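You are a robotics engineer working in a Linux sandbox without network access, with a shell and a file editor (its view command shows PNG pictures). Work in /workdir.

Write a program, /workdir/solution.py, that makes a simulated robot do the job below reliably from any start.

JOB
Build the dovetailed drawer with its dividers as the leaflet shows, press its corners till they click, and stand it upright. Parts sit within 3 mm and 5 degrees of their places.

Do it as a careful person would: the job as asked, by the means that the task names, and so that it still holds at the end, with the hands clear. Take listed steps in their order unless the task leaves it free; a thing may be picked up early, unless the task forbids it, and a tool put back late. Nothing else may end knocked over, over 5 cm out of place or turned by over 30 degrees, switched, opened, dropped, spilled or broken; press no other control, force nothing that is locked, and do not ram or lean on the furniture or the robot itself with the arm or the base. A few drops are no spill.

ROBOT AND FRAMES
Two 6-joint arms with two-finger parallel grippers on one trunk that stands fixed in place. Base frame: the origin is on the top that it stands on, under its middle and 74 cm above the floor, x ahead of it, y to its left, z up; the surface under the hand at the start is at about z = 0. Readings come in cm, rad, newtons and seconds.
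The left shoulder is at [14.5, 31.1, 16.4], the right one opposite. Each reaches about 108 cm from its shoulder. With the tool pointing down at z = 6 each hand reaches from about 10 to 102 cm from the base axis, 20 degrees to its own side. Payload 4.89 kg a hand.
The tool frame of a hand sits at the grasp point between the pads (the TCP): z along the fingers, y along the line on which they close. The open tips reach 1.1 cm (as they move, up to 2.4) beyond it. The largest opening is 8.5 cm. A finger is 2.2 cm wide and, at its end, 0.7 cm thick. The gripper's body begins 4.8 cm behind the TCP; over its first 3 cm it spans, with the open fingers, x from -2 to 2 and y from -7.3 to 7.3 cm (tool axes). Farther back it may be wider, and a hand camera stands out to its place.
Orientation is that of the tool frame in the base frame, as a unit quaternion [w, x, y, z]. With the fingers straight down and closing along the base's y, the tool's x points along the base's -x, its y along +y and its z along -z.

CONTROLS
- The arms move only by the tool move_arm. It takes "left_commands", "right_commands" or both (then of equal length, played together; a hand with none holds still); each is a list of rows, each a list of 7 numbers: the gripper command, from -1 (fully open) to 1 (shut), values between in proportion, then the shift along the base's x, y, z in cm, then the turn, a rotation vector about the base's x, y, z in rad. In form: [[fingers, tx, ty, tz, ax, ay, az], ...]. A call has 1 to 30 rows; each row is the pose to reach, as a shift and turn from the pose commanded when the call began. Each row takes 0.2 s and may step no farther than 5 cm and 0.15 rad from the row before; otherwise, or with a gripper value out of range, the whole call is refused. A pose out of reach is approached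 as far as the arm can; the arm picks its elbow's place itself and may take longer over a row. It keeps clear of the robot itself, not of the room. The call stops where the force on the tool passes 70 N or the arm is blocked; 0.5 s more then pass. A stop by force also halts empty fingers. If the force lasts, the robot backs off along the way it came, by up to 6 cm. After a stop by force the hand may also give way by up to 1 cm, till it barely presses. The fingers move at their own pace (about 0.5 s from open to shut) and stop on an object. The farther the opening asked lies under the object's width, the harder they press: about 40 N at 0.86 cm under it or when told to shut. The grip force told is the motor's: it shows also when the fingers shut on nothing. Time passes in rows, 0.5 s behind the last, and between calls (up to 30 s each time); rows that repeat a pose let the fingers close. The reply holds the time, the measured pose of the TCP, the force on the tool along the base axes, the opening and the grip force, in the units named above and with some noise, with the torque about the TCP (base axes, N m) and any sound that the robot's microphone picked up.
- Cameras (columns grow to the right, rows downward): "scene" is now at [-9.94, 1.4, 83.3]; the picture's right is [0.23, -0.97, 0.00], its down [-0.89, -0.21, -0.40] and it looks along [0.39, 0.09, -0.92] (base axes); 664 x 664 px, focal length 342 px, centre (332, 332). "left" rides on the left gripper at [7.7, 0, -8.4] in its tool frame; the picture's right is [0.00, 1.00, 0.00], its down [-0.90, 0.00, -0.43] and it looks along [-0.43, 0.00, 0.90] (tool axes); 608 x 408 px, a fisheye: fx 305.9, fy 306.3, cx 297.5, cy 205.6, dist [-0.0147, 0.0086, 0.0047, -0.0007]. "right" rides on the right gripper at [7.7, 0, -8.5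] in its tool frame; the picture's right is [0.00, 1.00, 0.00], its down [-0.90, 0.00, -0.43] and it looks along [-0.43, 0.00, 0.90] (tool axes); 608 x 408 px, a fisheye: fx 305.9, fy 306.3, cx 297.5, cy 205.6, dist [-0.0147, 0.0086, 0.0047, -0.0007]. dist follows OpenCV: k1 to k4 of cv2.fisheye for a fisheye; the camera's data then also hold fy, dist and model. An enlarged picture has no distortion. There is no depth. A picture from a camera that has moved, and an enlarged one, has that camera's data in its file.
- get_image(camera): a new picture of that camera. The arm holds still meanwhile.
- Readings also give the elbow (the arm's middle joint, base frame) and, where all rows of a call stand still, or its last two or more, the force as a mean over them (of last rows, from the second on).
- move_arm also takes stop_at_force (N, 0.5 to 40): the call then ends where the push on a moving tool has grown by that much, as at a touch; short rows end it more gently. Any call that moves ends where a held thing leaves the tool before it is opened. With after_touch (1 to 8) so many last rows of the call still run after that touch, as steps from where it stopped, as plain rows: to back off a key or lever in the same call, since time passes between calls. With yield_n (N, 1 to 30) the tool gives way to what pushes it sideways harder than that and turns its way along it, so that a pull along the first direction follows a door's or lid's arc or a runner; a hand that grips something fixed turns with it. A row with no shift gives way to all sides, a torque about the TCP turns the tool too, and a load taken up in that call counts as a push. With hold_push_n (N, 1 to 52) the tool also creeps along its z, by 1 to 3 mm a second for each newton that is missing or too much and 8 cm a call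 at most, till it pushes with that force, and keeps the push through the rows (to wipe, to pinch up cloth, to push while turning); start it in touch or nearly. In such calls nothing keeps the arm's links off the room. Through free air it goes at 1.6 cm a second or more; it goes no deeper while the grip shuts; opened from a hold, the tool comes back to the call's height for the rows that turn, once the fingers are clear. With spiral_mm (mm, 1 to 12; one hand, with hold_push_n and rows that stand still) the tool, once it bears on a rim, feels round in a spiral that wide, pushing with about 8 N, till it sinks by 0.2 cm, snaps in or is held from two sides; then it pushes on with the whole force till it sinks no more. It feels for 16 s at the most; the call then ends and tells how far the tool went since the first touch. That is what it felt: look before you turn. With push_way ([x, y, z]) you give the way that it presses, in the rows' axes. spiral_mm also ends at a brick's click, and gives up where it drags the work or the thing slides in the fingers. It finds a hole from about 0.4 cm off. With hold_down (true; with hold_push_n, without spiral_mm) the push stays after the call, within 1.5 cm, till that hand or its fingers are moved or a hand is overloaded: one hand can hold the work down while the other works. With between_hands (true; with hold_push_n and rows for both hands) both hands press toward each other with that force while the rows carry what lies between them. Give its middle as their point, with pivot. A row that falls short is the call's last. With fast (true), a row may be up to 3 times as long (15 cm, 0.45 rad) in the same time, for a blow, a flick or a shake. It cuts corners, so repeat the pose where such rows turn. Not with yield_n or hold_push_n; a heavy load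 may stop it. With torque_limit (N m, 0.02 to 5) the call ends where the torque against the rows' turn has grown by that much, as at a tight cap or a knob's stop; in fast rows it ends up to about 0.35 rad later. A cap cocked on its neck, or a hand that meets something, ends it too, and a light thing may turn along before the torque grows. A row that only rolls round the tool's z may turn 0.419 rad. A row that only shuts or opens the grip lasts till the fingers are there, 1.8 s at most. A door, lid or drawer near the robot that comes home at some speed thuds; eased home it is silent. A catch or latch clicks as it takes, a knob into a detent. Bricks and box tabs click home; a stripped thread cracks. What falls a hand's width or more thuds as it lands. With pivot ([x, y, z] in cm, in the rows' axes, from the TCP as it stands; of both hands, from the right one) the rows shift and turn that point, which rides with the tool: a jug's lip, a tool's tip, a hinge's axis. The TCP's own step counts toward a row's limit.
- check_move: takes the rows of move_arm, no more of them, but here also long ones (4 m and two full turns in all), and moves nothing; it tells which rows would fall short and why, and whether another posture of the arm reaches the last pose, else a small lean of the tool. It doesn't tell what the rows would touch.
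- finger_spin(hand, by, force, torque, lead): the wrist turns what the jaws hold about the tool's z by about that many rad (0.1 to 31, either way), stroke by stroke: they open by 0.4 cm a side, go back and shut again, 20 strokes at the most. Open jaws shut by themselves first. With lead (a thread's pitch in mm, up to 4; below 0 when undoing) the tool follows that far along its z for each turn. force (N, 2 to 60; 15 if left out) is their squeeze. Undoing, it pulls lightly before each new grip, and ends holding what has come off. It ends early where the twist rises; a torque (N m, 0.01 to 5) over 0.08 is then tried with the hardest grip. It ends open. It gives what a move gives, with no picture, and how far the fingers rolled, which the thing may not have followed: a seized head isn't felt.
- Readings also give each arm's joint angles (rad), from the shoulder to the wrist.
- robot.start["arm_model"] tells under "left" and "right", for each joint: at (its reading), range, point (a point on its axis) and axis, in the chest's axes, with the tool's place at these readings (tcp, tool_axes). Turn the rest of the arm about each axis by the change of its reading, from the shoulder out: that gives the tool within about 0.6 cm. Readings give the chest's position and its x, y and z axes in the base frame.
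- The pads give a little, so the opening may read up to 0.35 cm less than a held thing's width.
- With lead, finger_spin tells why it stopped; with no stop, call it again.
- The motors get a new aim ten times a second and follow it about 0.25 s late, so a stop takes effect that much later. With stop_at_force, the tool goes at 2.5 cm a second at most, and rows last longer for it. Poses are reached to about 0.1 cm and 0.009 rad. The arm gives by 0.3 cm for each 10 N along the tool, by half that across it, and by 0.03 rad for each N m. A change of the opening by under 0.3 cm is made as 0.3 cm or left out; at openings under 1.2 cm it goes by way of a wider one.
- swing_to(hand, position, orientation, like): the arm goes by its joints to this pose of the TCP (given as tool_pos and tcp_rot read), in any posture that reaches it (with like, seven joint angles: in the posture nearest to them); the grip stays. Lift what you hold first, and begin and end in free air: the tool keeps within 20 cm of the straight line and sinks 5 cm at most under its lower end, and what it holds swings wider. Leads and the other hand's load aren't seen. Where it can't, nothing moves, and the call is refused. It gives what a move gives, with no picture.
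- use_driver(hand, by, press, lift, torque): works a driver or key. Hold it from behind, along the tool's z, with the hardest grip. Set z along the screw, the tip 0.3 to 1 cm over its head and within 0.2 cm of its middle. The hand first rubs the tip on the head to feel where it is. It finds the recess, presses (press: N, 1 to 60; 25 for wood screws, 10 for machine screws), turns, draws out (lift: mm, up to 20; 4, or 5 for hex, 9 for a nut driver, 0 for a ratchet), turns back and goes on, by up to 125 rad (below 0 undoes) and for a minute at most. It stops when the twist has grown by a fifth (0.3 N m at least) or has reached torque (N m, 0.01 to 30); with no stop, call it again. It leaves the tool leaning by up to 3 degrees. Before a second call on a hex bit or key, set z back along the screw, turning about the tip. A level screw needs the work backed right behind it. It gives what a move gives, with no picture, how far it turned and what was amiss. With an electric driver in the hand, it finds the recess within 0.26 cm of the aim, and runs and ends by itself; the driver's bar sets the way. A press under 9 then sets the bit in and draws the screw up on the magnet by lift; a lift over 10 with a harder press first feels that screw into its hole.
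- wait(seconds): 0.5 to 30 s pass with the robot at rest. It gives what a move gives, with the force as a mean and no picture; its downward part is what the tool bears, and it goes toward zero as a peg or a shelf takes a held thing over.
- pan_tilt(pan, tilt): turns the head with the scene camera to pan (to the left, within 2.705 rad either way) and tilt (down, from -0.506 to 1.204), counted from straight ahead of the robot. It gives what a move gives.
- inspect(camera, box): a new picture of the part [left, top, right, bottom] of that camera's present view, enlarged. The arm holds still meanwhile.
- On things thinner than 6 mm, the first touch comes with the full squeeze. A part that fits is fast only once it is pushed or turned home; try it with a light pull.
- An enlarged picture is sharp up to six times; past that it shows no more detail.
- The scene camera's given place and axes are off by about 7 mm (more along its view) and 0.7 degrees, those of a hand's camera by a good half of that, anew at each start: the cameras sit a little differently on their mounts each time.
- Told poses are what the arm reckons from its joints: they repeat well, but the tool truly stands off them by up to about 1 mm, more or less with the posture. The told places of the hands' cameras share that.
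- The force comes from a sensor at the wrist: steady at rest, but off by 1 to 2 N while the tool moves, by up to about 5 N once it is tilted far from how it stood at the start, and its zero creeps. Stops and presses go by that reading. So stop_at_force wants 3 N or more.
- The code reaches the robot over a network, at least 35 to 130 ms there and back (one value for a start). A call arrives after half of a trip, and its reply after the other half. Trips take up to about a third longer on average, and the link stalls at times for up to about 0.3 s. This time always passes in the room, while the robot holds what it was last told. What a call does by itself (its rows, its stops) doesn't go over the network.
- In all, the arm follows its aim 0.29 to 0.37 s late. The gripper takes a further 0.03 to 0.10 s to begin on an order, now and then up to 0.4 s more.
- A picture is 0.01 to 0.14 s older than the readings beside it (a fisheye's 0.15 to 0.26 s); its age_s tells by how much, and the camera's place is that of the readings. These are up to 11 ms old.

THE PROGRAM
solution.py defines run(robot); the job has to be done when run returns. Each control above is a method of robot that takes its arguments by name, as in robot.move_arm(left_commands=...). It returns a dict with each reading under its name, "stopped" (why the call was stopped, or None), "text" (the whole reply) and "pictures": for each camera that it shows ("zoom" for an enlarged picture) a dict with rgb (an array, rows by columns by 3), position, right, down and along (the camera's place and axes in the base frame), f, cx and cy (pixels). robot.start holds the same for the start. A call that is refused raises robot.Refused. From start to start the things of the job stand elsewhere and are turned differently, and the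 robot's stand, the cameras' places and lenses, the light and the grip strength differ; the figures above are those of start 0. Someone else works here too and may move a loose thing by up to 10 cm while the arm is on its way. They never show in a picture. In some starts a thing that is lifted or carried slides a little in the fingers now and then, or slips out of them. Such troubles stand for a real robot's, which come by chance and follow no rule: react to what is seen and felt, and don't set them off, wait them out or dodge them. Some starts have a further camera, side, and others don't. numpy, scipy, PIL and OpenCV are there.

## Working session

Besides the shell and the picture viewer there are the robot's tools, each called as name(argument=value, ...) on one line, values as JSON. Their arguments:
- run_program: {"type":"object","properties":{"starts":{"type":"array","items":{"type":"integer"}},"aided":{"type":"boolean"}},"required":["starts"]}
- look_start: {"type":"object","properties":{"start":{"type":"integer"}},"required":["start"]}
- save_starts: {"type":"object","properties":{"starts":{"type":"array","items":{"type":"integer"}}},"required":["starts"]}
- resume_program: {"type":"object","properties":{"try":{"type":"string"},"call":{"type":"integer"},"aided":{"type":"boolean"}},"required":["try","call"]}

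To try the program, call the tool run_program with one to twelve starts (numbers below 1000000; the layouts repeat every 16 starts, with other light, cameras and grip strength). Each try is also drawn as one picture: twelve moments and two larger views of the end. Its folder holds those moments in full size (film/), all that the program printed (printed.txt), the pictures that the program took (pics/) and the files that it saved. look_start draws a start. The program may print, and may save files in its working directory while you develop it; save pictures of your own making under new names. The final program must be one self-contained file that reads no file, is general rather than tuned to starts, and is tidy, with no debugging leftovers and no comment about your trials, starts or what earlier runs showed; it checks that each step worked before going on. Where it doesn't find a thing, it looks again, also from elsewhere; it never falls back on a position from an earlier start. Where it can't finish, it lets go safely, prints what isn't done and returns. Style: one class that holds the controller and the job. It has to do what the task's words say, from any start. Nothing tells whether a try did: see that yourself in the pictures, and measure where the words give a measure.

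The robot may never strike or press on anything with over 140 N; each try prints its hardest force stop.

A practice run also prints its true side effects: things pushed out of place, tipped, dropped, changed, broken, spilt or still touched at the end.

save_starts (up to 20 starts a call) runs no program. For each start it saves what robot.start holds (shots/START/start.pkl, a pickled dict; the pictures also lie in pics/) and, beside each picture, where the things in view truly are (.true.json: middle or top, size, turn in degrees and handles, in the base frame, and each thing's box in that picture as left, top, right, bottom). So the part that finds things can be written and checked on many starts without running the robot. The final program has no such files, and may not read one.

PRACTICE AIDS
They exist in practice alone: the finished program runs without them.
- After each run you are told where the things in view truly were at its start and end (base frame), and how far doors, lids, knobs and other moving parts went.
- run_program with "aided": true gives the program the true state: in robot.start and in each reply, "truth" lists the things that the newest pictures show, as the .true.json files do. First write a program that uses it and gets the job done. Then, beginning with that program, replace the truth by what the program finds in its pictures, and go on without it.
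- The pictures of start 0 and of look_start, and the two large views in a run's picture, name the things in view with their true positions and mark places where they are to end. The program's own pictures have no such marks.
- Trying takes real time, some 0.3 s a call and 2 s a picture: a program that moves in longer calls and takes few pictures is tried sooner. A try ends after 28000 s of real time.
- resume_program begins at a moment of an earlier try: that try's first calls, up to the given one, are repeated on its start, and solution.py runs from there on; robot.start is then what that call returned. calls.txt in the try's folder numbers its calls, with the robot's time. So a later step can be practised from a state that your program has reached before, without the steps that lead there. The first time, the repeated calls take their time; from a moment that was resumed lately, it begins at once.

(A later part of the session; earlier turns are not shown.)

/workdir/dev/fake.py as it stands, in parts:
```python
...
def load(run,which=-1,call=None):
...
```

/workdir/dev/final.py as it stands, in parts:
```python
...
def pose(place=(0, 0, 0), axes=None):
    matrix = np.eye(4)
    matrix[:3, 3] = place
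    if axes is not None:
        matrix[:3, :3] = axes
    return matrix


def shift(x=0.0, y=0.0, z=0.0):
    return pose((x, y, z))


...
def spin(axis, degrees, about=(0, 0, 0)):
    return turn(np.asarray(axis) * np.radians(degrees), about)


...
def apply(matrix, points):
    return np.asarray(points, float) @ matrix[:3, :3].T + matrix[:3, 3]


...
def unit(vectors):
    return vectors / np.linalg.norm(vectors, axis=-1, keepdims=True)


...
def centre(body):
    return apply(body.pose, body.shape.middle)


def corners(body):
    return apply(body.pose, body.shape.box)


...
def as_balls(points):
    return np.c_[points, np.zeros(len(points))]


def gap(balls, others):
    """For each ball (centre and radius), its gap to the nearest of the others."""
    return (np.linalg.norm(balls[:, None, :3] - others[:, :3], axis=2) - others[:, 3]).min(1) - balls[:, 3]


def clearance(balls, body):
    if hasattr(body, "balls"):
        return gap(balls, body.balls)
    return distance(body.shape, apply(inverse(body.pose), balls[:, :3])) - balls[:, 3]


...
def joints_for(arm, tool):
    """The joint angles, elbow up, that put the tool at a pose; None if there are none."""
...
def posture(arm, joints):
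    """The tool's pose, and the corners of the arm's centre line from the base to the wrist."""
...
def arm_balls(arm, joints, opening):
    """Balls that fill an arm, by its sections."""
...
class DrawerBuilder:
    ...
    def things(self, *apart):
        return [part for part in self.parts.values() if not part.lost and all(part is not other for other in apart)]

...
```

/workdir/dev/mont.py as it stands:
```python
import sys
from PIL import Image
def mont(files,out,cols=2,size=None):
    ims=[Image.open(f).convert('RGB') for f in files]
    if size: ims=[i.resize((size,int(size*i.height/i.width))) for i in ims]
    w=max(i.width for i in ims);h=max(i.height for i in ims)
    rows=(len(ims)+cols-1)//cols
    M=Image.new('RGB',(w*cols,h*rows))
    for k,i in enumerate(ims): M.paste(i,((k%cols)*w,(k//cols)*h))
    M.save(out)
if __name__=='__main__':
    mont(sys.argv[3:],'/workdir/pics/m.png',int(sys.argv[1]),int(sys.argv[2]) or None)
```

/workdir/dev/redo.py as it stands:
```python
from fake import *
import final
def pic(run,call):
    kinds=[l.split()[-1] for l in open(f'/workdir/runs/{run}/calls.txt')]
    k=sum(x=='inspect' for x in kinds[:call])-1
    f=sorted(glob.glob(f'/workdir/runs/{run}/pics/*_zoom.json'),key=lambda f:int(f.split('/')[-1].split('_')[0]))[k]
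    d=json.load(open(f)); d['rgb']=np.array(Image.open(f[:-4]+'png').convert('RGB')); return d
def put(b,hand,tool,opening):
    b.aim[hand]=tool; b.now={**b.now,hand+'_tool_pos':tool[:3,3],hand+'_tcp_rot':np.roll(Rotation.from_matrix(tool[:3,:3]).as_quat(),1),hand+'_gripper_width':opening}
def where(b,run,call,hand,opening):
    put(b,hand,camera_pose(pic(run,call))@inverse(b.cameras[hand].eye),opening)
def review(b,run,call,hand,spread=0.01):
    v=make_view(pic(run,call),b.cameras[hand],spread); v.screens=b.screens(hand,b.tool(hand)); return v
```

```bash
cd /workdir/dev && cat > t21.py <<'EOF'
from redo import *
run='047_start88'
sts=sorted(int(f[-8:-4]) for f in glob.glob(f'/workdir/runs/{run}/state_*')); print(sts)
b=load(run,call=max(s for s in sts if s<282))
along=unit(np.array([0.63,-0.69,-0.34]))
for roll in range(0,360,45):
    x=unit(np.cross(along,Z)); T=pose((24.7,-3.8,9.3),np.c_[x,np.cross(along,x),along])@spin(Z,roll)
    j=joints_for(b.arms['left'],T); A=arm_balls(b.arms['left'],j,8.5)
    if roll==0:
        print(j, posture(b.arms['left'],j)[1])
        for k,v in vars(A).items(): print(k,(v[:,2]-v[:,3]).min())
        print('forearm-root',gap(A.forearm[6:],A.root[:9]).min())
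        for t in b.things(): print(t.name, clearance(A.forearm,t).min())
run='047_start87'
sts=sorted(int(f[-8:-4]) for f in glob.glob(f'/workdir/runs/{run}/state_*')); print(sts)
b=load(run,call=max(s for s in sts if s<430))
along=unit(np.array([-0.5,-0.04,-0.87]))
p=b.parts['second short divider']
for dz in (0,3,6):
    y=p.pose[:3,1]; y=unit(y-along*(y@along))
    for s in (1,-1):
        T=pose((20.04,-29.82,5.71+dz),np.c_[np.cross(s*y,along),s*y,along])
        j=joints_for(b.arms['right'],T); A=arm_balls(b.arms['right'],j,0.6)
        pts=as_balls(apply(shift(z=dz)@p.pose,p.shape.points))
        print(dz,s,j,'load-root',gap(pts,A.root).min(), {k:round(gap(v,A.root).min(),1) for k,v in vars(A).items() if k not in('root','forearm')}, {t.name:round(clearance(A.root,t).min(),1) for t in b.things()})
print(posture(b.arms['right'],j)[1], centre(p), corners(p))
EOF
python3 t21.py; sed -n 176,195p ../runs/047_start87/log.txt | cut -c1-200; tail -5 ../runs/047_start87/printed.txt
```

```text
[0, 20, 30, 42, 58, 139, 188, 222, 246, 270, 321, 359, 392, 427, 432]
[0.98 0.78 2.55 4.55 1.71 1.62] [[ 6.01 42.   16.41]
 [-5.11 34.52 16.41]
 [11.52  9.78 46.7 ]
 [22.64 17.26 46.7 ]
 [18.56 23.34  8.19]
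 [ 7.44 15.86  8.19]
 [ 9.37 12.99 17.58]]
root -3.59
forearm 3.6903297576670866
wrist 3.251832289494499
camera 9.748569924555085
palm 8.077592560104815
fingers 3.8186700912622484
forearm-root 12.060760667508102
drawer 20.595909355077602
first long divider 37.30059479911454
second long divider 38.15748541839144
first short divider 54.666948493030795
second short divider 58.46694849303079
rack 37.40059479911454
holder 45.110780200122555
leaflet 33.23591270788184
[0, 18, 29, 43, 57, 120, 160, 213, 236, 256, 311, 348, 421, 459, 464]
0 1 [-0.01 -0.3   2.58  1.75  1.62 -0.08] load-root 6.305795357954258 {'wrist': np.float64(11.4), 'camera': np.float64(3.3), 'palm': np.float64(8.3), 'fingers': np.float64(9.4)} {'drawer': np.float64(11.5), 'second short divider': np.float64(4.7), 'rack': np.float64(2.7), 'holder': np.float64(14.0), 'leaflet': np.float64(37.2)}
0 -1 [-0.01 -0.3   2.58  1.75  1.62  3.06] load-root 6.305795357954258 {'wrist': np.float64(11.4), 'camera': np.float64(15.0), 'palm': np.float64(8.3), 'fingers': np.float64(9.4)} {'drawer': np.float64(11.5), 'second short divider': np.float64(4.7), 'rack': np.float64(2.7), 'holder': np.float64(14.0), 'leaflet': np.float64(37.2)}
3 1 [-0.01 -0.38  2.52  1.62  1.62 -0.08] load-root 3.999091740724376 {'wrist': np.float64(13.2), 'camera': np.float64(4.0), 'palm': np.float64(8.1), 'fingers': np.float64(8.1)} {'drawer': np.float64(11.5), 'second short divider': np.float64(4.7), 'rack': np.float64(2.7), 'holder': np.float64(14.0), 'leaflet': np.float64(37.2)}
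3 -1 [-0.01 -0.38  2.52  1.62  1.62  3.06] load-root 3.999091740724376 {'wrist': np.float64(13.2), 'camera': np.float64(14.8), 'palm': np.float64(8.1), 'fingers': np.float64(8.1)} {'drawer': np.float64(11.5), 'second short divider': np.float64(4.7), 'rack': np.float64(2.7), 'holder': np.float64(14.0), 'leaflet': np.float64(37.2)}
6 1 [-0.01 -0.43  2.46  1.51  1.62 -0.08] load-root 1.5671550558596605 {'wrist': np.float64(15.1), 'camera': np.float64(5.3), 'palm': np.float64(8.4), 'fingers': np.float64(7.3)} {'drawer': np.float64(11.5), 'second short divider': np.float64(4.7), 'rack': np.float64(2.7), 'holder': np.float64(14.0), 'leaflet': np.float64(37.2)}
6 -1 [-0.01 -0.43  2.46  1.51  1.62  3.06] load-root 1.5671550558596605 {'wrist': np.float64(15.1), 'camera': np.float64(15.0), 'palm': np.float64(8.4), 'fingers': np.float64(7.3)} {'drawer': np.float64(11.5), 'second short divider': np.float64(4.7), 'rack': np.float64(2.7), 'holder': np.float64(14.0), 'leaflet': np.float64(37.2)}
[[  6.   -42.    16.42]
 [  6.13 -28.6   16.42]
 [-11.75 -28.42  54.98]
 [-11.88 -41.82  54.98]
 [ 23.29 -42.17  37.65]
 [ 23.42 -28.77  37.65]
 [ 32.09 -28.86  32.68]] [ 19.56 -29.84   2.9 ] [[ 11.21 -30.85   1.  ]
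 [ 11.21 -30.85   4.8 ]
 [ 11.16 -30.25   1.  ]
 [ 11.16 -30.25   4.8 ]
 [ 27.95 -29.43   1.  ]
 [ 27.95 -29.43   4.8 ]
 [ 27.9  -28.83   1.  ]
 [ 27.9  -28.83   4.8 ]]
[431 t1019 c115]    LEANT the right upper arm leant on something, up to 7 N
[431 t1022 c115] fetched second short divider by right width 0.60 along [-0.48 -0.04 -0.87] place [31.45 -3.57  6.38] along [ 0.08  0.49 -0.87]
[432 t1022 c115]    LEANT the right upper arm leant on something, up to 7 N
[435 t1038 c117] vantage left True [22.35  4.41 13.03] along [ 0.71 -0.49 -0.51]
[437 t1038 c119] gauge second short divider share 0.68 seen 260 slid 0.09 cm 6.4 deg
[437 t1038 c119] look second short divider close False share 0.68/0.58 misfit [-0.03 -0.46  8.62  0.1  -0.37 10.59]
[445 t1051 c122] look second short divider close True share 0.74/0.74 misfit [ 0.03 -0.05  4.63 -0.01 -0.04  4.63]
[449 t1061 c122]    reply None | row 20 (right hand): the force on the tool changed by as much as was asked; the comm
[451 t1069 c122]    reply None | row 13 (right hand): the force on the tool changed by as much as was asked; the comm
[451 t1072 c122] sunk [-0.    0.08 -0.13 -0.03  0.09 -0.15] force [-0.2 -0.8  2.1]
[453 t1075 c122] pressed (8, 3) force [-1.39 -0.59 10.44] clicks 3 z 6.14 [ 0.01  0.07 -0.14 -0.01  0.07 -0.14]
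[456 t1077 c125] gauge second short divider share 0.53 seen 181 slid 0.32 cm 0.2 deg
[456 t1077 c125] look second short divider close False share 0.53/0.59 misfit [-0.07 -0.31  0.01 -0.13 -0.3  -0.11]
[459 t1087 c126] STEP check_drawer rss 302
[463 t1100 c126] vantage right True [20.91 -8.09 34.95] along [ 0.27  0.28 -0.92]
[464 t1100 c133] locate drawer views 1 [28.06 -2.6   3.02] x-9.4 y61.4 up[-0.  1.  0.] merit 0.75 ok True
[464 t1100 c133] STEP let_go rss 362
[465 t1113 c133] END
634 s: the first long divider slipped out of the fingers
848 s: the first short divider slipped out of the fingers
LEANT the right upper arm leant on something, up to 7 N
LEANT the right upper arm leant on something, up to 7 N
The drawer is built and stands upright.
```

```bash
cd /workdir/dev && cat dry.py; cat dry2.py; cat ed.py; nproc
```

```text
from fake import *
import final, sys, re
RUNS={}; final.TRIES=3
for r in sorted(glob.glob('/workdir/runs/04[0-3]_start*')):
    n=int(r.split('start')[-1])
    for f in sorted(glob.glob(r+'/state_*.pkl'))[:5]:
        if pickle.load(open(f,'rb'))[1]==3: RUNS[n%16]=(r.split('/')[-1],int(f[-8:-4]))
def dry(layout,hook=None,verbose=False):
    run,call=RUNS[layout]; b=load(run,call=call); b.site=None; b.log=[]; b.now={**b.now}
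    play0=b.play
    def play(hand,path,guard=None):
        play0(hand,path,guard)
        if b.held[hand]: b.now[hand+'_gripper_width']=b.held[hand].width
        return False
    b.play=play
    def nothing(*a,**k): return None
    b.spot=b.look=b.gauge=b.examine=nothing
    b.glances=lambda *a:[]
    def find(part,views=()): part.lost=False
    b.find=find
    def check(): 
        pl=centre(b.drawer); 
        b.view=nothing
        if not b.overview(pl): b.log.append('no overview')
    b.check_drawer=check
    def clasp(hand,part,hold):
        b.move(hand,part.pose@hold.tool); b.jaw[hand]=1.0
        part.grip,part.width=inverse(b.tool(hand))@part.pose,hold.width; b.held[hand]=part; b.now[hand+'_gripper_width']=hold.width
        if verbose: print('   clasp',part.name,hand,'lean',round(np.degrees(np.arccos(-hold.tool[:3,2]@hold.up))),'o',hold.offset)
    b.clasp=clasp
    def sink(hand,part): b.move(hand,b.drawer.pose@part.seat@inverse(part.grip))
    b.sink=sink; b.align=nothing
    def press(hand,least,clicks=0,stride=0): b.clicks=max(b.clicks,clicks)
    b.press=press
    def touch(hand,tool):
        b.park(OTHER[hand]); b.fingers(hand,0); b.travel(hand,shift(z=7)@tool); b.move(hand,tool)
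    b.touch=touch
    f0=b.fingers
    def fingers(hand,opening):
        f0(hand,opening)
        if opening==0 and sys._getframe(1).f_code.co_name=='stand_upright': b.now[hand+'_gripper_width']=1.0
    b.fingers=fingers
    v0=b.vantage
    def vantage(*a,**k):
        r=v0(*a,**k)
        if not r and sys._getframe(1).f_code.co_name=='fit_in': b.log.append('unwatched')
        return r
    b.vantage=vantage
    h0=b.hand_over
    def hand_over(*a): b.log.append('handover '+b.held[a[0]].name); return h0(*a)
    b.hand_over=hand_over
    def attempt(step,*a):
        try: step(*a)
        except Trouble as t:
            b.log.append(str(t)); return str(t)
    b.attempt=attempt
    steps=[(b.lay_down,)]+[(b.fit_walls,)]+[(b.fit_in,n) for n in ('bottom','right side')]+[(b.press_corners,),(b.stand_upright,)]+[(b.fit_in,n) for n in b.parts if 'divider' in n]+[(b.let_go,)]
    for k,s in enumerate(steps):
        if hook: hook(b,k,s)
        if not b.persist(*s): return False,b
    return True,b
if __name__=='__main__':
    for l in ([int(a) for a in sys.argv[1:]] or sorted(RUNS)):
        t=time.time(); ok,b=dry(l,verbose=len(sys.argv)==2)
        print(l,RUNS[l][0],ok,'rows',getattr(b,'rows',0),f'{time.time()-t:.0f}s','site',b.site is not None and (apply(b.site,b.members[0][0].middle)[:2].round(0),round(heading(b.site[:3,0]))),b.walls[0],b.log[:6],flush=True)
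from dry import *
final.TRIES=8
def displace(b,part,rng):
    group=b.group(part); before=[g.pose for g in group]
    for _ in range(300):
        a=rng.uniform(0,6.28); r=rng.uniform(4,10); c=centre(together(group))
        m=shift(r*np.cos(a),r*np.sin(a))@spin(Z,rng.uniform(-25,25),c)
        pts=as_balls(np.vstack([apply(m@g.pose,g.shape.points[::3]) for g in group]))
        if min(clearance(pts,o).min() for o in b.things(*group))>0.5 and pts[:,0].min()>6 and gap(pts,POLE).min()>1:
            for g in group: g.pose=m@g.pose
            return f'{part.name}->{centre(part)[:2].round(0)}'
for seed in range(int(sys.argv[1]),int(sys.argv[2])):
    rng=np.random.default_rng(seed); moves=[]; when=rng.choice(10,3,replace=False)
    def hook(b,k,s):
        if k in when:
            names={0:['left side'],1:['back','front','left side'],2:['bottom','left side'],3:['right side','left side'],4:['left side'],5:['left side']}.get(k) or [s[1],'left side']
            moves.append((k,displace(b,b.parts[rng.choice(names)],rng)))
    t=time.time(); ok,b=dry(seed%16,hook)
    if not ok or b.log: print(seed,seed%16,ok,f'{time.time()-t:.0f}s',moves,b.log[:9],flush=True)
print('done')
def sub(f,a,b,n=1):
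    f='/workdir/src/'+f
    s=open(f).read(); assert s.count(a)>=1,(f,a); open(f,'w').write(s.replace(a,b) if n==0 else s.replace(a,b,n))
def swap(f,start,end,new):
    f='/workdir/src/'+f
    s=open(f).read(); i=s.index(start); j=s.index(end,i+1) if end else len(s); open(f,'w').write(s[:i]+new+s[j:])
2
```

```bash
cd /workdir && grep -n -A14 "STEP fit_in right side" runs/047_start83/log.txt | cut -c1-280; grep -h "clasp" runs/047_*/log.txt | grep -E "w5.6" | cut -d' ' -f4- | cut -c1-150 | sort -k9 | awk '{print}' | head -70
```

```text
67:[166 t429 c49] STEP fit_in right side rss 274
68-[172 t448 c49] spot left right side [37.12 46.82  0.49] x172.4 y-97.6 up[-0.  0.  1.] share 1.00 seen 125
69-[174 t451 c49] spot left right side [37.1  46.81  0.49] x172.4 y-97.6 up[0. 0. 1.] share 0.93 seen 129
70-[176 t454 c49]    reply None | row 1 (left hand): the force on the tool passed its limit at 70 N (the readings are 
71-[176 t455 c49] TROUBLE the left arm did not get through (stopped in row 1 (left hand): the force on the tool passed its limit at 70 N (the readings are from after the stop); the commanded pose is now the measured one) < play < fingers < clasp < pick_up < fetch < fit_in
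72-[176 t455 c49] clasp left right side hold w5.6 o0 lean 0 at [37.01 46.81  2.19] along [ 0. -0. -1.] opening 5.63 force [-1.22  0.39  3.11]
73-[180 t462 c50] spot left right side [37.03 46.77  0.49] x171.9 y-98.1 up[0. 0. 1.] share 0.98 seen 129
74-[182 t465 c50] spot left right side [37.03 46.77  0.5 ] x171.9 y-98.1 up[0. 0. 1.] share 0.93 seen 129
75-[184 t470 c50] clasp left right side hold w5.6 o0 lean 0 at [37.09 46.82  2.1 ] along [ 0.  0. -1.] opening 5.60 force [-1.15  0.63  0.87]
76-[185 t473 c50] fetched right side by left width 5.60 along [ 0.  0. -1.] place [29.83 10.   20.22] along [-0.01 -0.   -1.  ]
77-[189 t490 c51] vantage right True [22.58 -4.08 29.51] along [ 0.4   0.75 -0.52]
78-[191 t490 c53] gauge right side share 0.79 seen 234 slid 0.17 cm 0.2 deg
79-[191 t490 c53] look right side close False share 0.79/0.55 misfit [0.08 0.12 6.46 0.06 0.01 6.44]
80-[197 t498 c55] look right side close True share 0.93/0.61 misfit [-0.05 -0.01  1.33 -0.06 -0.05  1.32]
81-[203 t513 c55]    reply None | row 13 (left hand): the force on the tool changed by as much as was asked; the comma
clasp right left side hold w5.6 o0 lean 0 at [ 32.89 -17.56   2.35] along [ 0. -0. -1.] opening 5.60 force [-0.42 -0.04  0.53]
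clasp left left side hold w5.6 o0 lean 0 at [19.1  12.29  2.34] along [ 0.  0. -1.] opening 5.62 force [-1.27 -0.73  0.44]
clasp left right side hold w5.6 o0 lean 0 at [24.76 70.81  2.19] along [ 0.  0. -1.] opening 5.59 force [-0.53 -1.01  2.21]
clasp left right side hold w5.6 o0 lean 0 at [28.64 60.63  2.19] along [-0. -0. -1.] opening 5.62 force [-1.25 -0.93  2.99]
clasp left left side hold w5.6 o0 lean 0 at [30.17 11.51  2.3 ] along [ 0. -0. -1.] opening 5.61 force [-0.18 -0.05  0.81]
clasp left left side hold w5.6 o0 lean 0 at [30.34 -2.85  2.26] along [-0.  0. -1.] opening 5.59 force [0.4  0.37 0.31]
clasp left left side hold w5.6 o0 lean 0 at [31.5  17.07  2.33] along [ 0.  0. -1.] opening 5.60 force [-0.34  0.2   0.82]
clasp right left side hold w5.6 o0 lean 0 at [31.55 -8.12  2.3 ] along [ 0. -0. -1.] opening 5.60 force [-0.26 -0.03  0.68]
clasp left left side hold w5.6 o0 lean 0 at [31.74  3.34  2.34] along [ 0. -0. -1.] opening 5.61 force [0.22 0.07 1.03]
clasp left left side hold w5.6 o0 lean 0 at [31.79  4.68  2.36] along [ 0.  0. -1.] opening 5.59 force [-0.04  0.25  2.22]
clasp left left side hold w5.6 o0 lean 0 at [32.34 14.27  2.31] along [ 0.  0. -1.] opening 5.59 force [0.11 0.35 0.64]
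clasp left left side hold w5.6 o0 lean 0 at [32.77 -4.47  2.32] along [-0.  0. -1.] opening 5.60 force [-0.89  0.74  0.7 ]
clasp left left side hold w5.6 o0 lean 0 at [35.34  2.35  2.32] along [-0.  0. -1.] opening 5.60 force [0.12 0.17 0.58]
clasp left right side hold w5.6 o0 lean 0 at [36.41 51.56  2.17] along [-0. -0. -1.] opening 5.61 force [-0.28 -0.48  1.51]
clasp left right side hold w5.6 o0 lean 0 at [37.01 46.81  2.19] along [ 0. -0. -1.] opening 5.63 force [-1.22  0.39  3.11]
clasp left right side hold w5.6 o0 lean 0 at [37.09 46.82  2.1 ] along [ 0.  0. -1.] opening 5.60 force [-1.15  0.63  0.87]
clasp left right side hold w5.6 o0 lean 0 at [37.87 31.41  2.17] along [-0. -0. -1.] opening 5.61 force [-0.81 -0.43  2.5 ]
clasp left right side hold w5.6 o0 lean 0 at [37.95 52.8   2.18] along [ 0.  0. -1.] opening 5.61 force [-0.54 -0.39  2.93]
clasp left left side hold w5.6 o0 lean 0 at [39.45 14.23  2.26] along [-0.  0. -1.] opening 5.61 force [-0.03 -0.33  0.83]
clasp left right side hold w5.6 o0 lean 0 at [45.71 49.68  2.07] along [ 0.01 -0.   -1.  ] opening 5.59 force [0.05 0.2  0.43]
clasp left right side hold w5.6 o0 lean 15 at [25.98 30.3   2.4 ] along [-0.26  0.03 -0.97] opening 5.60 force [-0.72 -1.16  1.22]
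clasp left right side hold w5.6 o0 lean 15 at [26.09 55.16  2.33] along [-0.22 -0.14 -0.97] opening 5.60 force [-0.18  0.27  1.36]
clasp left right side hold w5.6 o0 lean 15 at [27.33 59.28  2.35] along [ 0.01 -0.25 -0.97] opening 5.64 force [-0.97  0.38  3.1 ]
clasp left right side hold w5.6 o0 lean 15 at [29.9  46.43  2.29] along [-0.24  0.06 -0.97] opening 5.59 force [0.29 0.19 0.16]
clasp left right side hold w5.6 o0 lean 30 at [23.35 38.31  2.3 ] along [-0.49 -0.12 -0.86] opening 5.60 force [-0.92 -0.01  0.71]
clasp left right side hold w5.6 o0 lean 30 at [26.03 56.85  2.36] along [-0.38  0.33 -0.86] opening 5.60 force [ 1.64  0.32 -0.24]
clasp right front hold w5.6 o1.5 lean 45 at [24.99 10.42  2.25] along [-0.71  0.03 -0.71] opening 5.60 force [-1.44  0.31  1.8 ]
clasp left front hold w5.6 o3 lean 45 at [25.26 21.54  2.24] along [-0.7   0.1  -0.71] opening 5.59 force [1.4  1.12 0.6 ]
clasp left back hold w5.6 o0 lean 45 at [25.88 34.75  2.27] along [-0.69 -0.16 -0.7 ] opening 5.60 force [-0.99  0.44  0.56]
clasp left back hold w5.6 o0 lean 45 at [26.01 40.98  2.34] along [-0.69  0.17 -0.71] opening 5.61 force [-0.52 -1.02 -0.63]
clasp left front hold w5.6 o0 lean 30 at [26.31 19.39  2.38] along [-0.5   0.01 -0.86] opening 5.61 force [ 1.26 -0.57  1.5 ]
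clasp left back hold w5.6 o3 lean 45 at [26.44 19.77  2.26] along [-0.71  0.03 -0.71] opening 5.60 force [-1.13 -4.22  0.92]
clasp left front hold w5.6 o3 lean 45 at [27.21 21.64  2.29] along [-0.7   0.07 -0.71] opening 5.60 force [-0.49  0.28 -0.14]
clasp left back hold w5.6 o0 lean 45 at [27.54 34.2   2.3 ] along [-0.67  0.23 -0.71] opening 5.59 force [-1.27  1.05 -0.69]
clasp left front hold w5.6 o0 lean 45 at [27.87 42.95  2.28] along [-0.71 -0.02 -0.7 ] opening 5.59 force [-0.24  0.49  0.8 ]
clasp left back hold w5.6 o0 lean 45 at [28.57 40.08  2.25] along [-0.71  0.07 -0.7 ] opening 5.60 force [0.51 0.21 1.67]
clasp left back hold w5.6 o0 lean 45 at [29.92 41.08  2.27] along [-0.7  -0.07 -0.71] opening 5.60 force [ 2.05  0.07 -0.36]
clasp left front hold w5.6 o1.5 lean 45 at [31.2  30.41  2.29] along [-0.71 -0.01 -0.7 ] opening 5.62 force [-3.62  1.46  1.76]
clasp left back hold w5.6 o5 lean 45 at [31.67 25.09  2.29] along [-0.71  0.05 -0.71] opening 5.60 force [-0.45  0.04  0.55]
clasp left front hold w5.6 o1.5 lean 45 at [31.78 30.75  2.28] along [-0.71 -0.04 -0.7 ] opening 5.60 force [0.44 0.47 2.36]
clasp left front hold w5.6 o1.5 lean 45 at [32.47 31.5   2.34] along [-0.71  0.01 -0.71] opening 5.60 force [ 1.97 -0.09 -0.04]
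clasp left back hold w5.6 o0 lean 45 at [32.47 41.53  2.28] along [-0.71  0.05 -0.7 ] opening 5.61 force [-3.87 -0.91 -2.87]
clasp left back hold w5.6 o0 lean 45 at [32.67 43.79  2.32] along [-0.7  -0.06 -0.71] opening 5.62 force [-3.19  1.68  1.37]
clasp left front hold w5.6 o1.5 lean 45 at [34.92 16.75  2.27] along [-0.71 -0.01 -0.7 ] opening 5.60 force [-0.38 -0.55  0.64]
clasp left front hold w5.6 o1.5 lean 45 at [35.38 16.32  2.29] along [-0.7  -0.01 -0.71] opening 5.60 force [-0.52 -0.53  0.52]
clasp right back hold w5.6 o7 lean 15 at [35.71 -3.95 16.07] along [ 0.07  0.32 -0.94] opening 5.59 force [ 0.98  1.53 -0.79]
clasp left back hold w5.6 o0 lean 45 at [35.91 34.09  2.26] along [-0.69 -0.17 -0.7 ] opening 5.61 force [ 2.06 -0.98  1.69]
clasp left front hold w5.6 o1.5 lean 45 at [35.93 30.77  2.3 ] along [-0.71  0.03 -0.7 ] opening 5.61 force [-0.29 -0.2  -0.41]
clasp left front hold w5.6 o1.5 lean 45 at [37.45 21.44  2.31] along [-0.7  -0.09 -0.71] opening 5.59 force [-1.49  1.16 -0.38]
clasp left back hold w5.6 o0 lean 45 at [37.7  14.2  16.04] along [-0.2  -0.51 -0.84] opening 5.59 force [ 1.31 -0.21  2.41]
clasp left back hold w5.6 o0 lean 45 at [37.89 33.01  2.26] along [-0.71  0.   -0.71] opening 5.59 force [1.3  1.22 0.6 ]
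clasp left front hold w5.6 o1.5 lean 45 at [39.6  32.76  2.32] along [-0.71 -0.03 -0.71] opening 5.61 force [-3.55 -0.86 -2.56]
clasp left back hold w5.6 o7 lean 0 at [42.68 52.93  2.12] along [-0. -0. -1.] opening 5.59 force [-0.33 -0.12  0.92]
clasp left back hold w5.6 o0 lean 45 at [54.93 31.1   8.87] along [ 0.03  0.1  -0.99] opening 5.61 force [-0.66  0.46  0.51]
```

```bash
cd /workdir && grep -n -A26 "STEP fit_in bottom" runs/047_start90/log.txt | cut -c1-200; python3 dev/mont.py 2 600 runs/047_start90/d0194_look_bottom_0.jpg runs/047_start90/d0194_look_bottom_1.jpg
```

```text
64:[162 t427 c53] STEP fit_in bottom rss 275
65-[167 t443 c54] spot left bottom [ 53.11 -12.14   9.85] x-61.8 y28.3 up[-0.   -0.01  1.  ] share 0.61 seen 108
66-[169 t446 c54] spot left bottom [ 53.19 -12.1    9.85] x-61.8 y28.2 up[ 0.   -0.03  1.  ] share 0.77 seen 141
67-[172 t453 c54] clasp left bottom hold w0.4 o0 lean 0 at [ 53.38 -11.96  18.14] along [-0.02 -0.01 -1.  ] opening 0.39 force [0.3  0.06 0.56]
68-[173 t456 c54] fetched bottom by left width 0.39 along [-0.02 -0.01 -1.  ] place [32.9  25.53 17.97] along [ 0.  0. -1.]
69-[176 t472 c56] vantage right True [28.5  10.72 29.22] along [ 0.24  0.81 -0.53]
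70-[178 t472 c57] gauge bottom share 0.82 seen 220 slid 0.14 cm 0.3 deg
71-[178 t472 c57] look bottom close False share 0.82/0.72 misfit [ 0.    0.05 22.88  0.08 -0.09 23.01]
72-[184 t480 c59] look bottom close True share 0.89/0.74 misfit [-0.08  0.02 17.82 -0.07  0.   17.67]
73-[188 t497 c59]    reply None | row 23 (left hand): the force on the tool changed by as much as was asked; the comma
74-[188 t503 c59] sunk [-0.06 -0.05 -0.11 -0.05 -0.06 -0.15] force [-0.2 -0.4  0.4]
75-[191 t508 c59] pressed (8, 2) force [-1.85 -1.42 10.97] clicks 2 z 17.89 [-0.01 -0.04 -0.13 -0.   -0.05 -0.14]
76-[194 t509 c60] gauge bottom share 0.84 seen 118 slid 0.39 cm 4.4 deg
77-[194 t509 c60] look bottom close False share 0.84/0.74 misfit [-0.4  -0.25  0.24 -0.51 -0.19 -1.18]
78-[194 t509 c60] TROUBLE the bottom does not sit in its place < fit_in < attempt < persist < build < run < <module> < _run_code
79-[198 t530 c60] fetched bottom by left width 0.39 along [-0.  0. -1.] place [33.54 26.11 18.34] along [-0.07 -0.04 -1.  ]
80-[202 t548 c62] vantage right True [30.21 13.85 25.7 ] along [ 0.24  0.81 -0.53]
81-[204 t548 c63] gauge bottom share 0.85 seen 183 slid 0.43 cm 4.1 deg
82-[204 t548 c63] look bottom close False share 0.85/0.74 misfit [-0.56 -0.17 22.6  -0.55 -0.08 24.04]
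83-[213 t563 c64] look bottom close True share 0.87/0.77 misfit [-0.1   0.08 17.87 -0.07  0.03 17.86]
84-[221 t590 c64]    reply None | row 22 (left hand): the force on the tool changed by as much as was asked; the comma
85-[221 t595 c64] sunk [ 0.15 -0.08 -0.09  0.11 -0.02 -0.12] force [0.3 0.1 0.1]
86-[223 t599 c64] pressed (8, 2) force [-1.52 -0.56  8.27] clicks 2 z 17.87 [ 0.15 -0.12 -0.1   0.11 -0.06 -0.13]
87-[226 t600 c65] gauge bottom share 0.73 seen 110 slid 0.40 cm 0.6 deg
88-[226 t600 c65] look bottom close False share 0.73/0.68 misfit [-0.09 -0.13 -0.33 -0.14 -0.06 -0.53]
89-[229 t608 c65] STEP fit_in right side rss 275
90-[234 t624 c65] spot left right side [24.86 70.85  0.5 ] x-75.1 y14.9 up[0. 0. 1.] share 0.98 seen 129
```

View /workdir/pics/m.png

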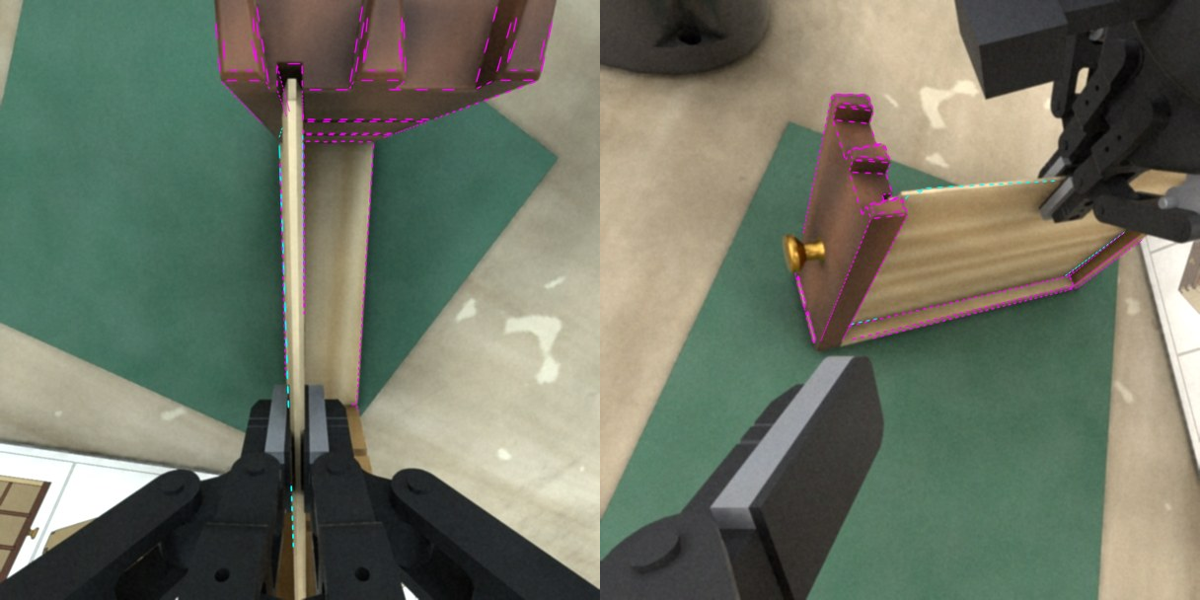

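```bash
cd /workdir && grep -h -A3 "pressed (8" runs/047_*/log.txt | grep "look" | cut -d' ' -f4- | sort | cut -c1-150
```

```text
look bottom close False share 0.73/0.68 misfit [-0.09 -0.13 -0.33 -0.14 -0.06 -0.53]
look bottom close False share 0.74/0.59 misfit [-0.03 -0.07  0.06 -0.03 -0.11 -0.06]
look bottom close False share 0.77/0.65 misfit [-0.1  -0.04 -0.02 -0.09 -0.09 -0.14]
look bottom close False share 0.81/0.71 misfit [ 0.11  0.07  0.12  0.14  0.   -0.16]
look bottom close False share 0.84/0.74 misfit [-0.4  -0.25  0.24 -0.51 -0.19 -1.18]
look bottom close False share 0.84/0.81 misfit [-0.77 -0.53  0.13 -0.78 -0.48  0.72]
look bottom close False share 0.86/0.72 misfit [ 0.06  0.02 -0.05  0.06  0.02 -0.03]
look bottom close False share 0.89/0.76 misfit [ 0.06  0.04 -0.06  0.07  0.06 -0.09]
look bottom close False share 0.92/0.76 misfit [-0.15 -0.08  0.17 -0.15 -0.08  0.06]
look bottom close False share 0.93/0.67 misfit [ 0.12 -0.04  0.16  0.1   0.05  0.22]
look bottom close False share 0.93/0.67 misfit [-0.09 -0.   -0.03 -0.08 -0.03 -0.04]
look bottom close False share 0.93/0.75 misfit [-0.01  0.04  0.07 -0.01  0.04  0.  ]
look bottom close False share 0.95/0.70 misfit [ 0.04  0.03 -0.02  0.03 -0.01  0.03]
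look first long divider close False share 0.46/0.69 misfit [ 0.01  0.1  -0.3   0.06 -0.17 -0.03]
look first long divider close False share 0.48/0.72 misfit [ 0.09  0.02 -0.28  0.09 -0.03 -0.08]
look first long divider close False share 0.51/0.74 misfit [ 0.03 -0.01 -0.23  0.02 -0.05  0.  ]
look first long divider close False share 0.53/0.72 misfit [ 0.09 -0.01 -0.09  0.07  0.11  0.02]
look first long divider close False share 0.53/0.74 misfit [ 0.01  0.07 -0.02  0.04 -0.16 -0.22]
look first long divider close False share 0.54/0.70 misfit [-0.09 -0.06 -0.03 -0.09 -0.07  0.05]
look first long divider close False share 0.55/0.66 misfit [ 0.08 -0.08  0.03 -0.01  0.08 -0.07]
look first long divider close False share 0.55/0.75 misfit [ 0.07  0.03 -0.35  0.07  0.02  0.06]
look first long divider close False share 0.55/0.79 misfit [ 0.02  0.   -0.2  -0.01 -0.17 -0.13]
look first long divider close False share 0.56/0.77 misfit [-0.07 -0.07 -0.   -0.03 -0.14 -0.13]
look first long divider close False share 0.60/0.79 misfit [ 0.02 -0.05 -0.14  0.03  0.03 -0.05]
look first short divider close False share 0.42/0.59 misfit [ 0.1   0.1  -0.   -0.05  0.07 -0.18]
look first short divider close False share 0.45/0.64 misfit [ 0.08 -0.03 -0.09  0.13 -0.   -0.16]
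look first short divider close False share 0.50/0.59 misfit [ 0.04  0.18  0.04 -0.11  0.16 -0.28]
look first short divider close False share 0.51/0.65 misfit [ 0.05  0.06 -0.09  0.08  0.07 -0.15]
look first short divider close False share 0.53/0.69 misfit [-0.02 -0.06  0.16  0.07 -0.07 -0.05]
look first short divider close False share 0.54/0.67 misfit [ 0.06 -0.02 -0.06  0.04 -0.03 -0.08]
look first short divider close False share 0.55/0.57 misfit [ 0.09  0.07  0.05  0.1   0.07 -0.15]
look first short divider close False share 0.55/0.73 misfit [ 0.02 -0.18 -0.04 -0.01 -0.17 -0.17]
look first short divider close False share 0.56/0.62 misfit [ 0.1  -0.09 -0.02  0.16 -0.1  -0.06]
look first short divider close False share 0.57/0.62 misfit [ 0.09  0.15  0.01 -0.03  0.1  -0.09]
look first short divider close False share 0.62/0.68 misfit [ 0.09  0.04 -0.05 -0.01  0.02 -0.14]
look right side close False share 0.83/0.59 misfit [ 0.02 -0.03  0.23 -0.02  0.04  0.2 ]
look right side close False share 0.86/0.62 misfit [ 0.02 -0.02  0.27  0.02 -0.    0.22]
look right side close False share 0.86/0.65 misfit [ 0.02 -0.    0.23  0.02  0.01  0.25]
look right side close False share 0.86/0.66 misfit [ 0.01 -0.01  0.2   0.01  0.03  0.3 ]
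look right side close False share 0.86/0.68 misfit [ 0.02 -0.03  0.25  0.02 -0.02  0.22]
look right side close False share 0.87/0.53 misfit [-0.02  0.02  0.06 -0.01  0.    0.08]
look right side close False share 0.89/0.66 misfit [-0.01 -0.05  0.16  0.    0.03  0.16]
look right side close False share 0.89/0.68 misfit [ 0.02 -0.02  0.22  0.01  0.03  0.33]
look second long divider close False share 0.45/0.66 misfit [-0.11 -0.02 -0.01 -0.08 -0.17 -0.15]
look second long divider close False share 0.45/0.67 misfit [-0.13  0.02  0.02 -0.13 -0.11 -0.14]
look second long divider close False share 0.51/0.64 misfit [ 0.08  0.01 -0.04  0.06  0.11  0.1 ]
look second long divider close False share 0.51/0.66 misfit [ 0.07  0.02 -0.04  0.07  0.02 -0.  ]
look second long divider close False share 0.51/0.67 misfit [ 0.05  0.04 -0.04  0.05 -0.01  0.01]
look second long divider close False share 0.56/0.72 misfit [-0.14 -0.06 -0.08 -0.17  0.12  0.08]
look second long divider close False share 0.56/0.73 misfit [-0.06 -0.04 -0.08 -0.06 -0.05 -0.02]
look second long divider close False share 0.57/0.67 misfit [ 0.06 -0.01 -0.03  0.07 -0.02 -0.06]
look second long divider close False share 0.57/0.71 misfit [-0.01 -0.03 -0.13 -0.    0.02  0.11]
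look second long divider close False share 0.59/0.70 misfit [ 0.03 -0.05 -0.12  0.02  0.04  0.02]
look second long divider close False share 0.63/0.71 misfit [ 0.07  0.06 -0.05  0.06  0.08 -0.07]
look second short divider close False share 0.45/0.54 misfit [-0.08  0.06 -0.04 -0.09  0.06 -0.05]
look second short divider close False share 0.46/0.58 misfit [ 0.04 -0.3  -0.05  0.1  -0.29 -0.04]
look second short divider close False share 0.47/0.67 misfit [ 0.02  0.05 -0.06 -0.07  0.04 -0.08]
look second short divider close False share 0.48/0.48 misfit [-0.05 -0.02  0.01 -0.07 -0.02  0.05]
look second short divider close False share 0.48/0.72 misfit [-0.16 -0.   -0.13 -0.03  0.08 -0.06]
look second short divider close False share 0.49/0.65 misfit [ 0.08  0.03  0.01 -0.    0.02 -0.12]
look second short divider close False share 0.50/0.54 misfit [-0.04  0.15 -0.18 -0.14  0.12  0.01]
look second short divider close False share 0.51/0.62 misfit [ 0.06  0.05 -0.07 -0.01  0.01 -0.08]
look second short divider close False share 0.52/0.68 misfit [ 0.09 -0.08 -0.12 -0.03 -0.06 -0.06]
look second short divider close False share 0.53/0.59 misfit [-0.07 -0.31  0.01 -0.13 -0.3  -0.11]
look second short divider close False share 0.55/0.61 misfit [ 0.02  0.05 -0.09  0.01  0.06 -0.12]
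```

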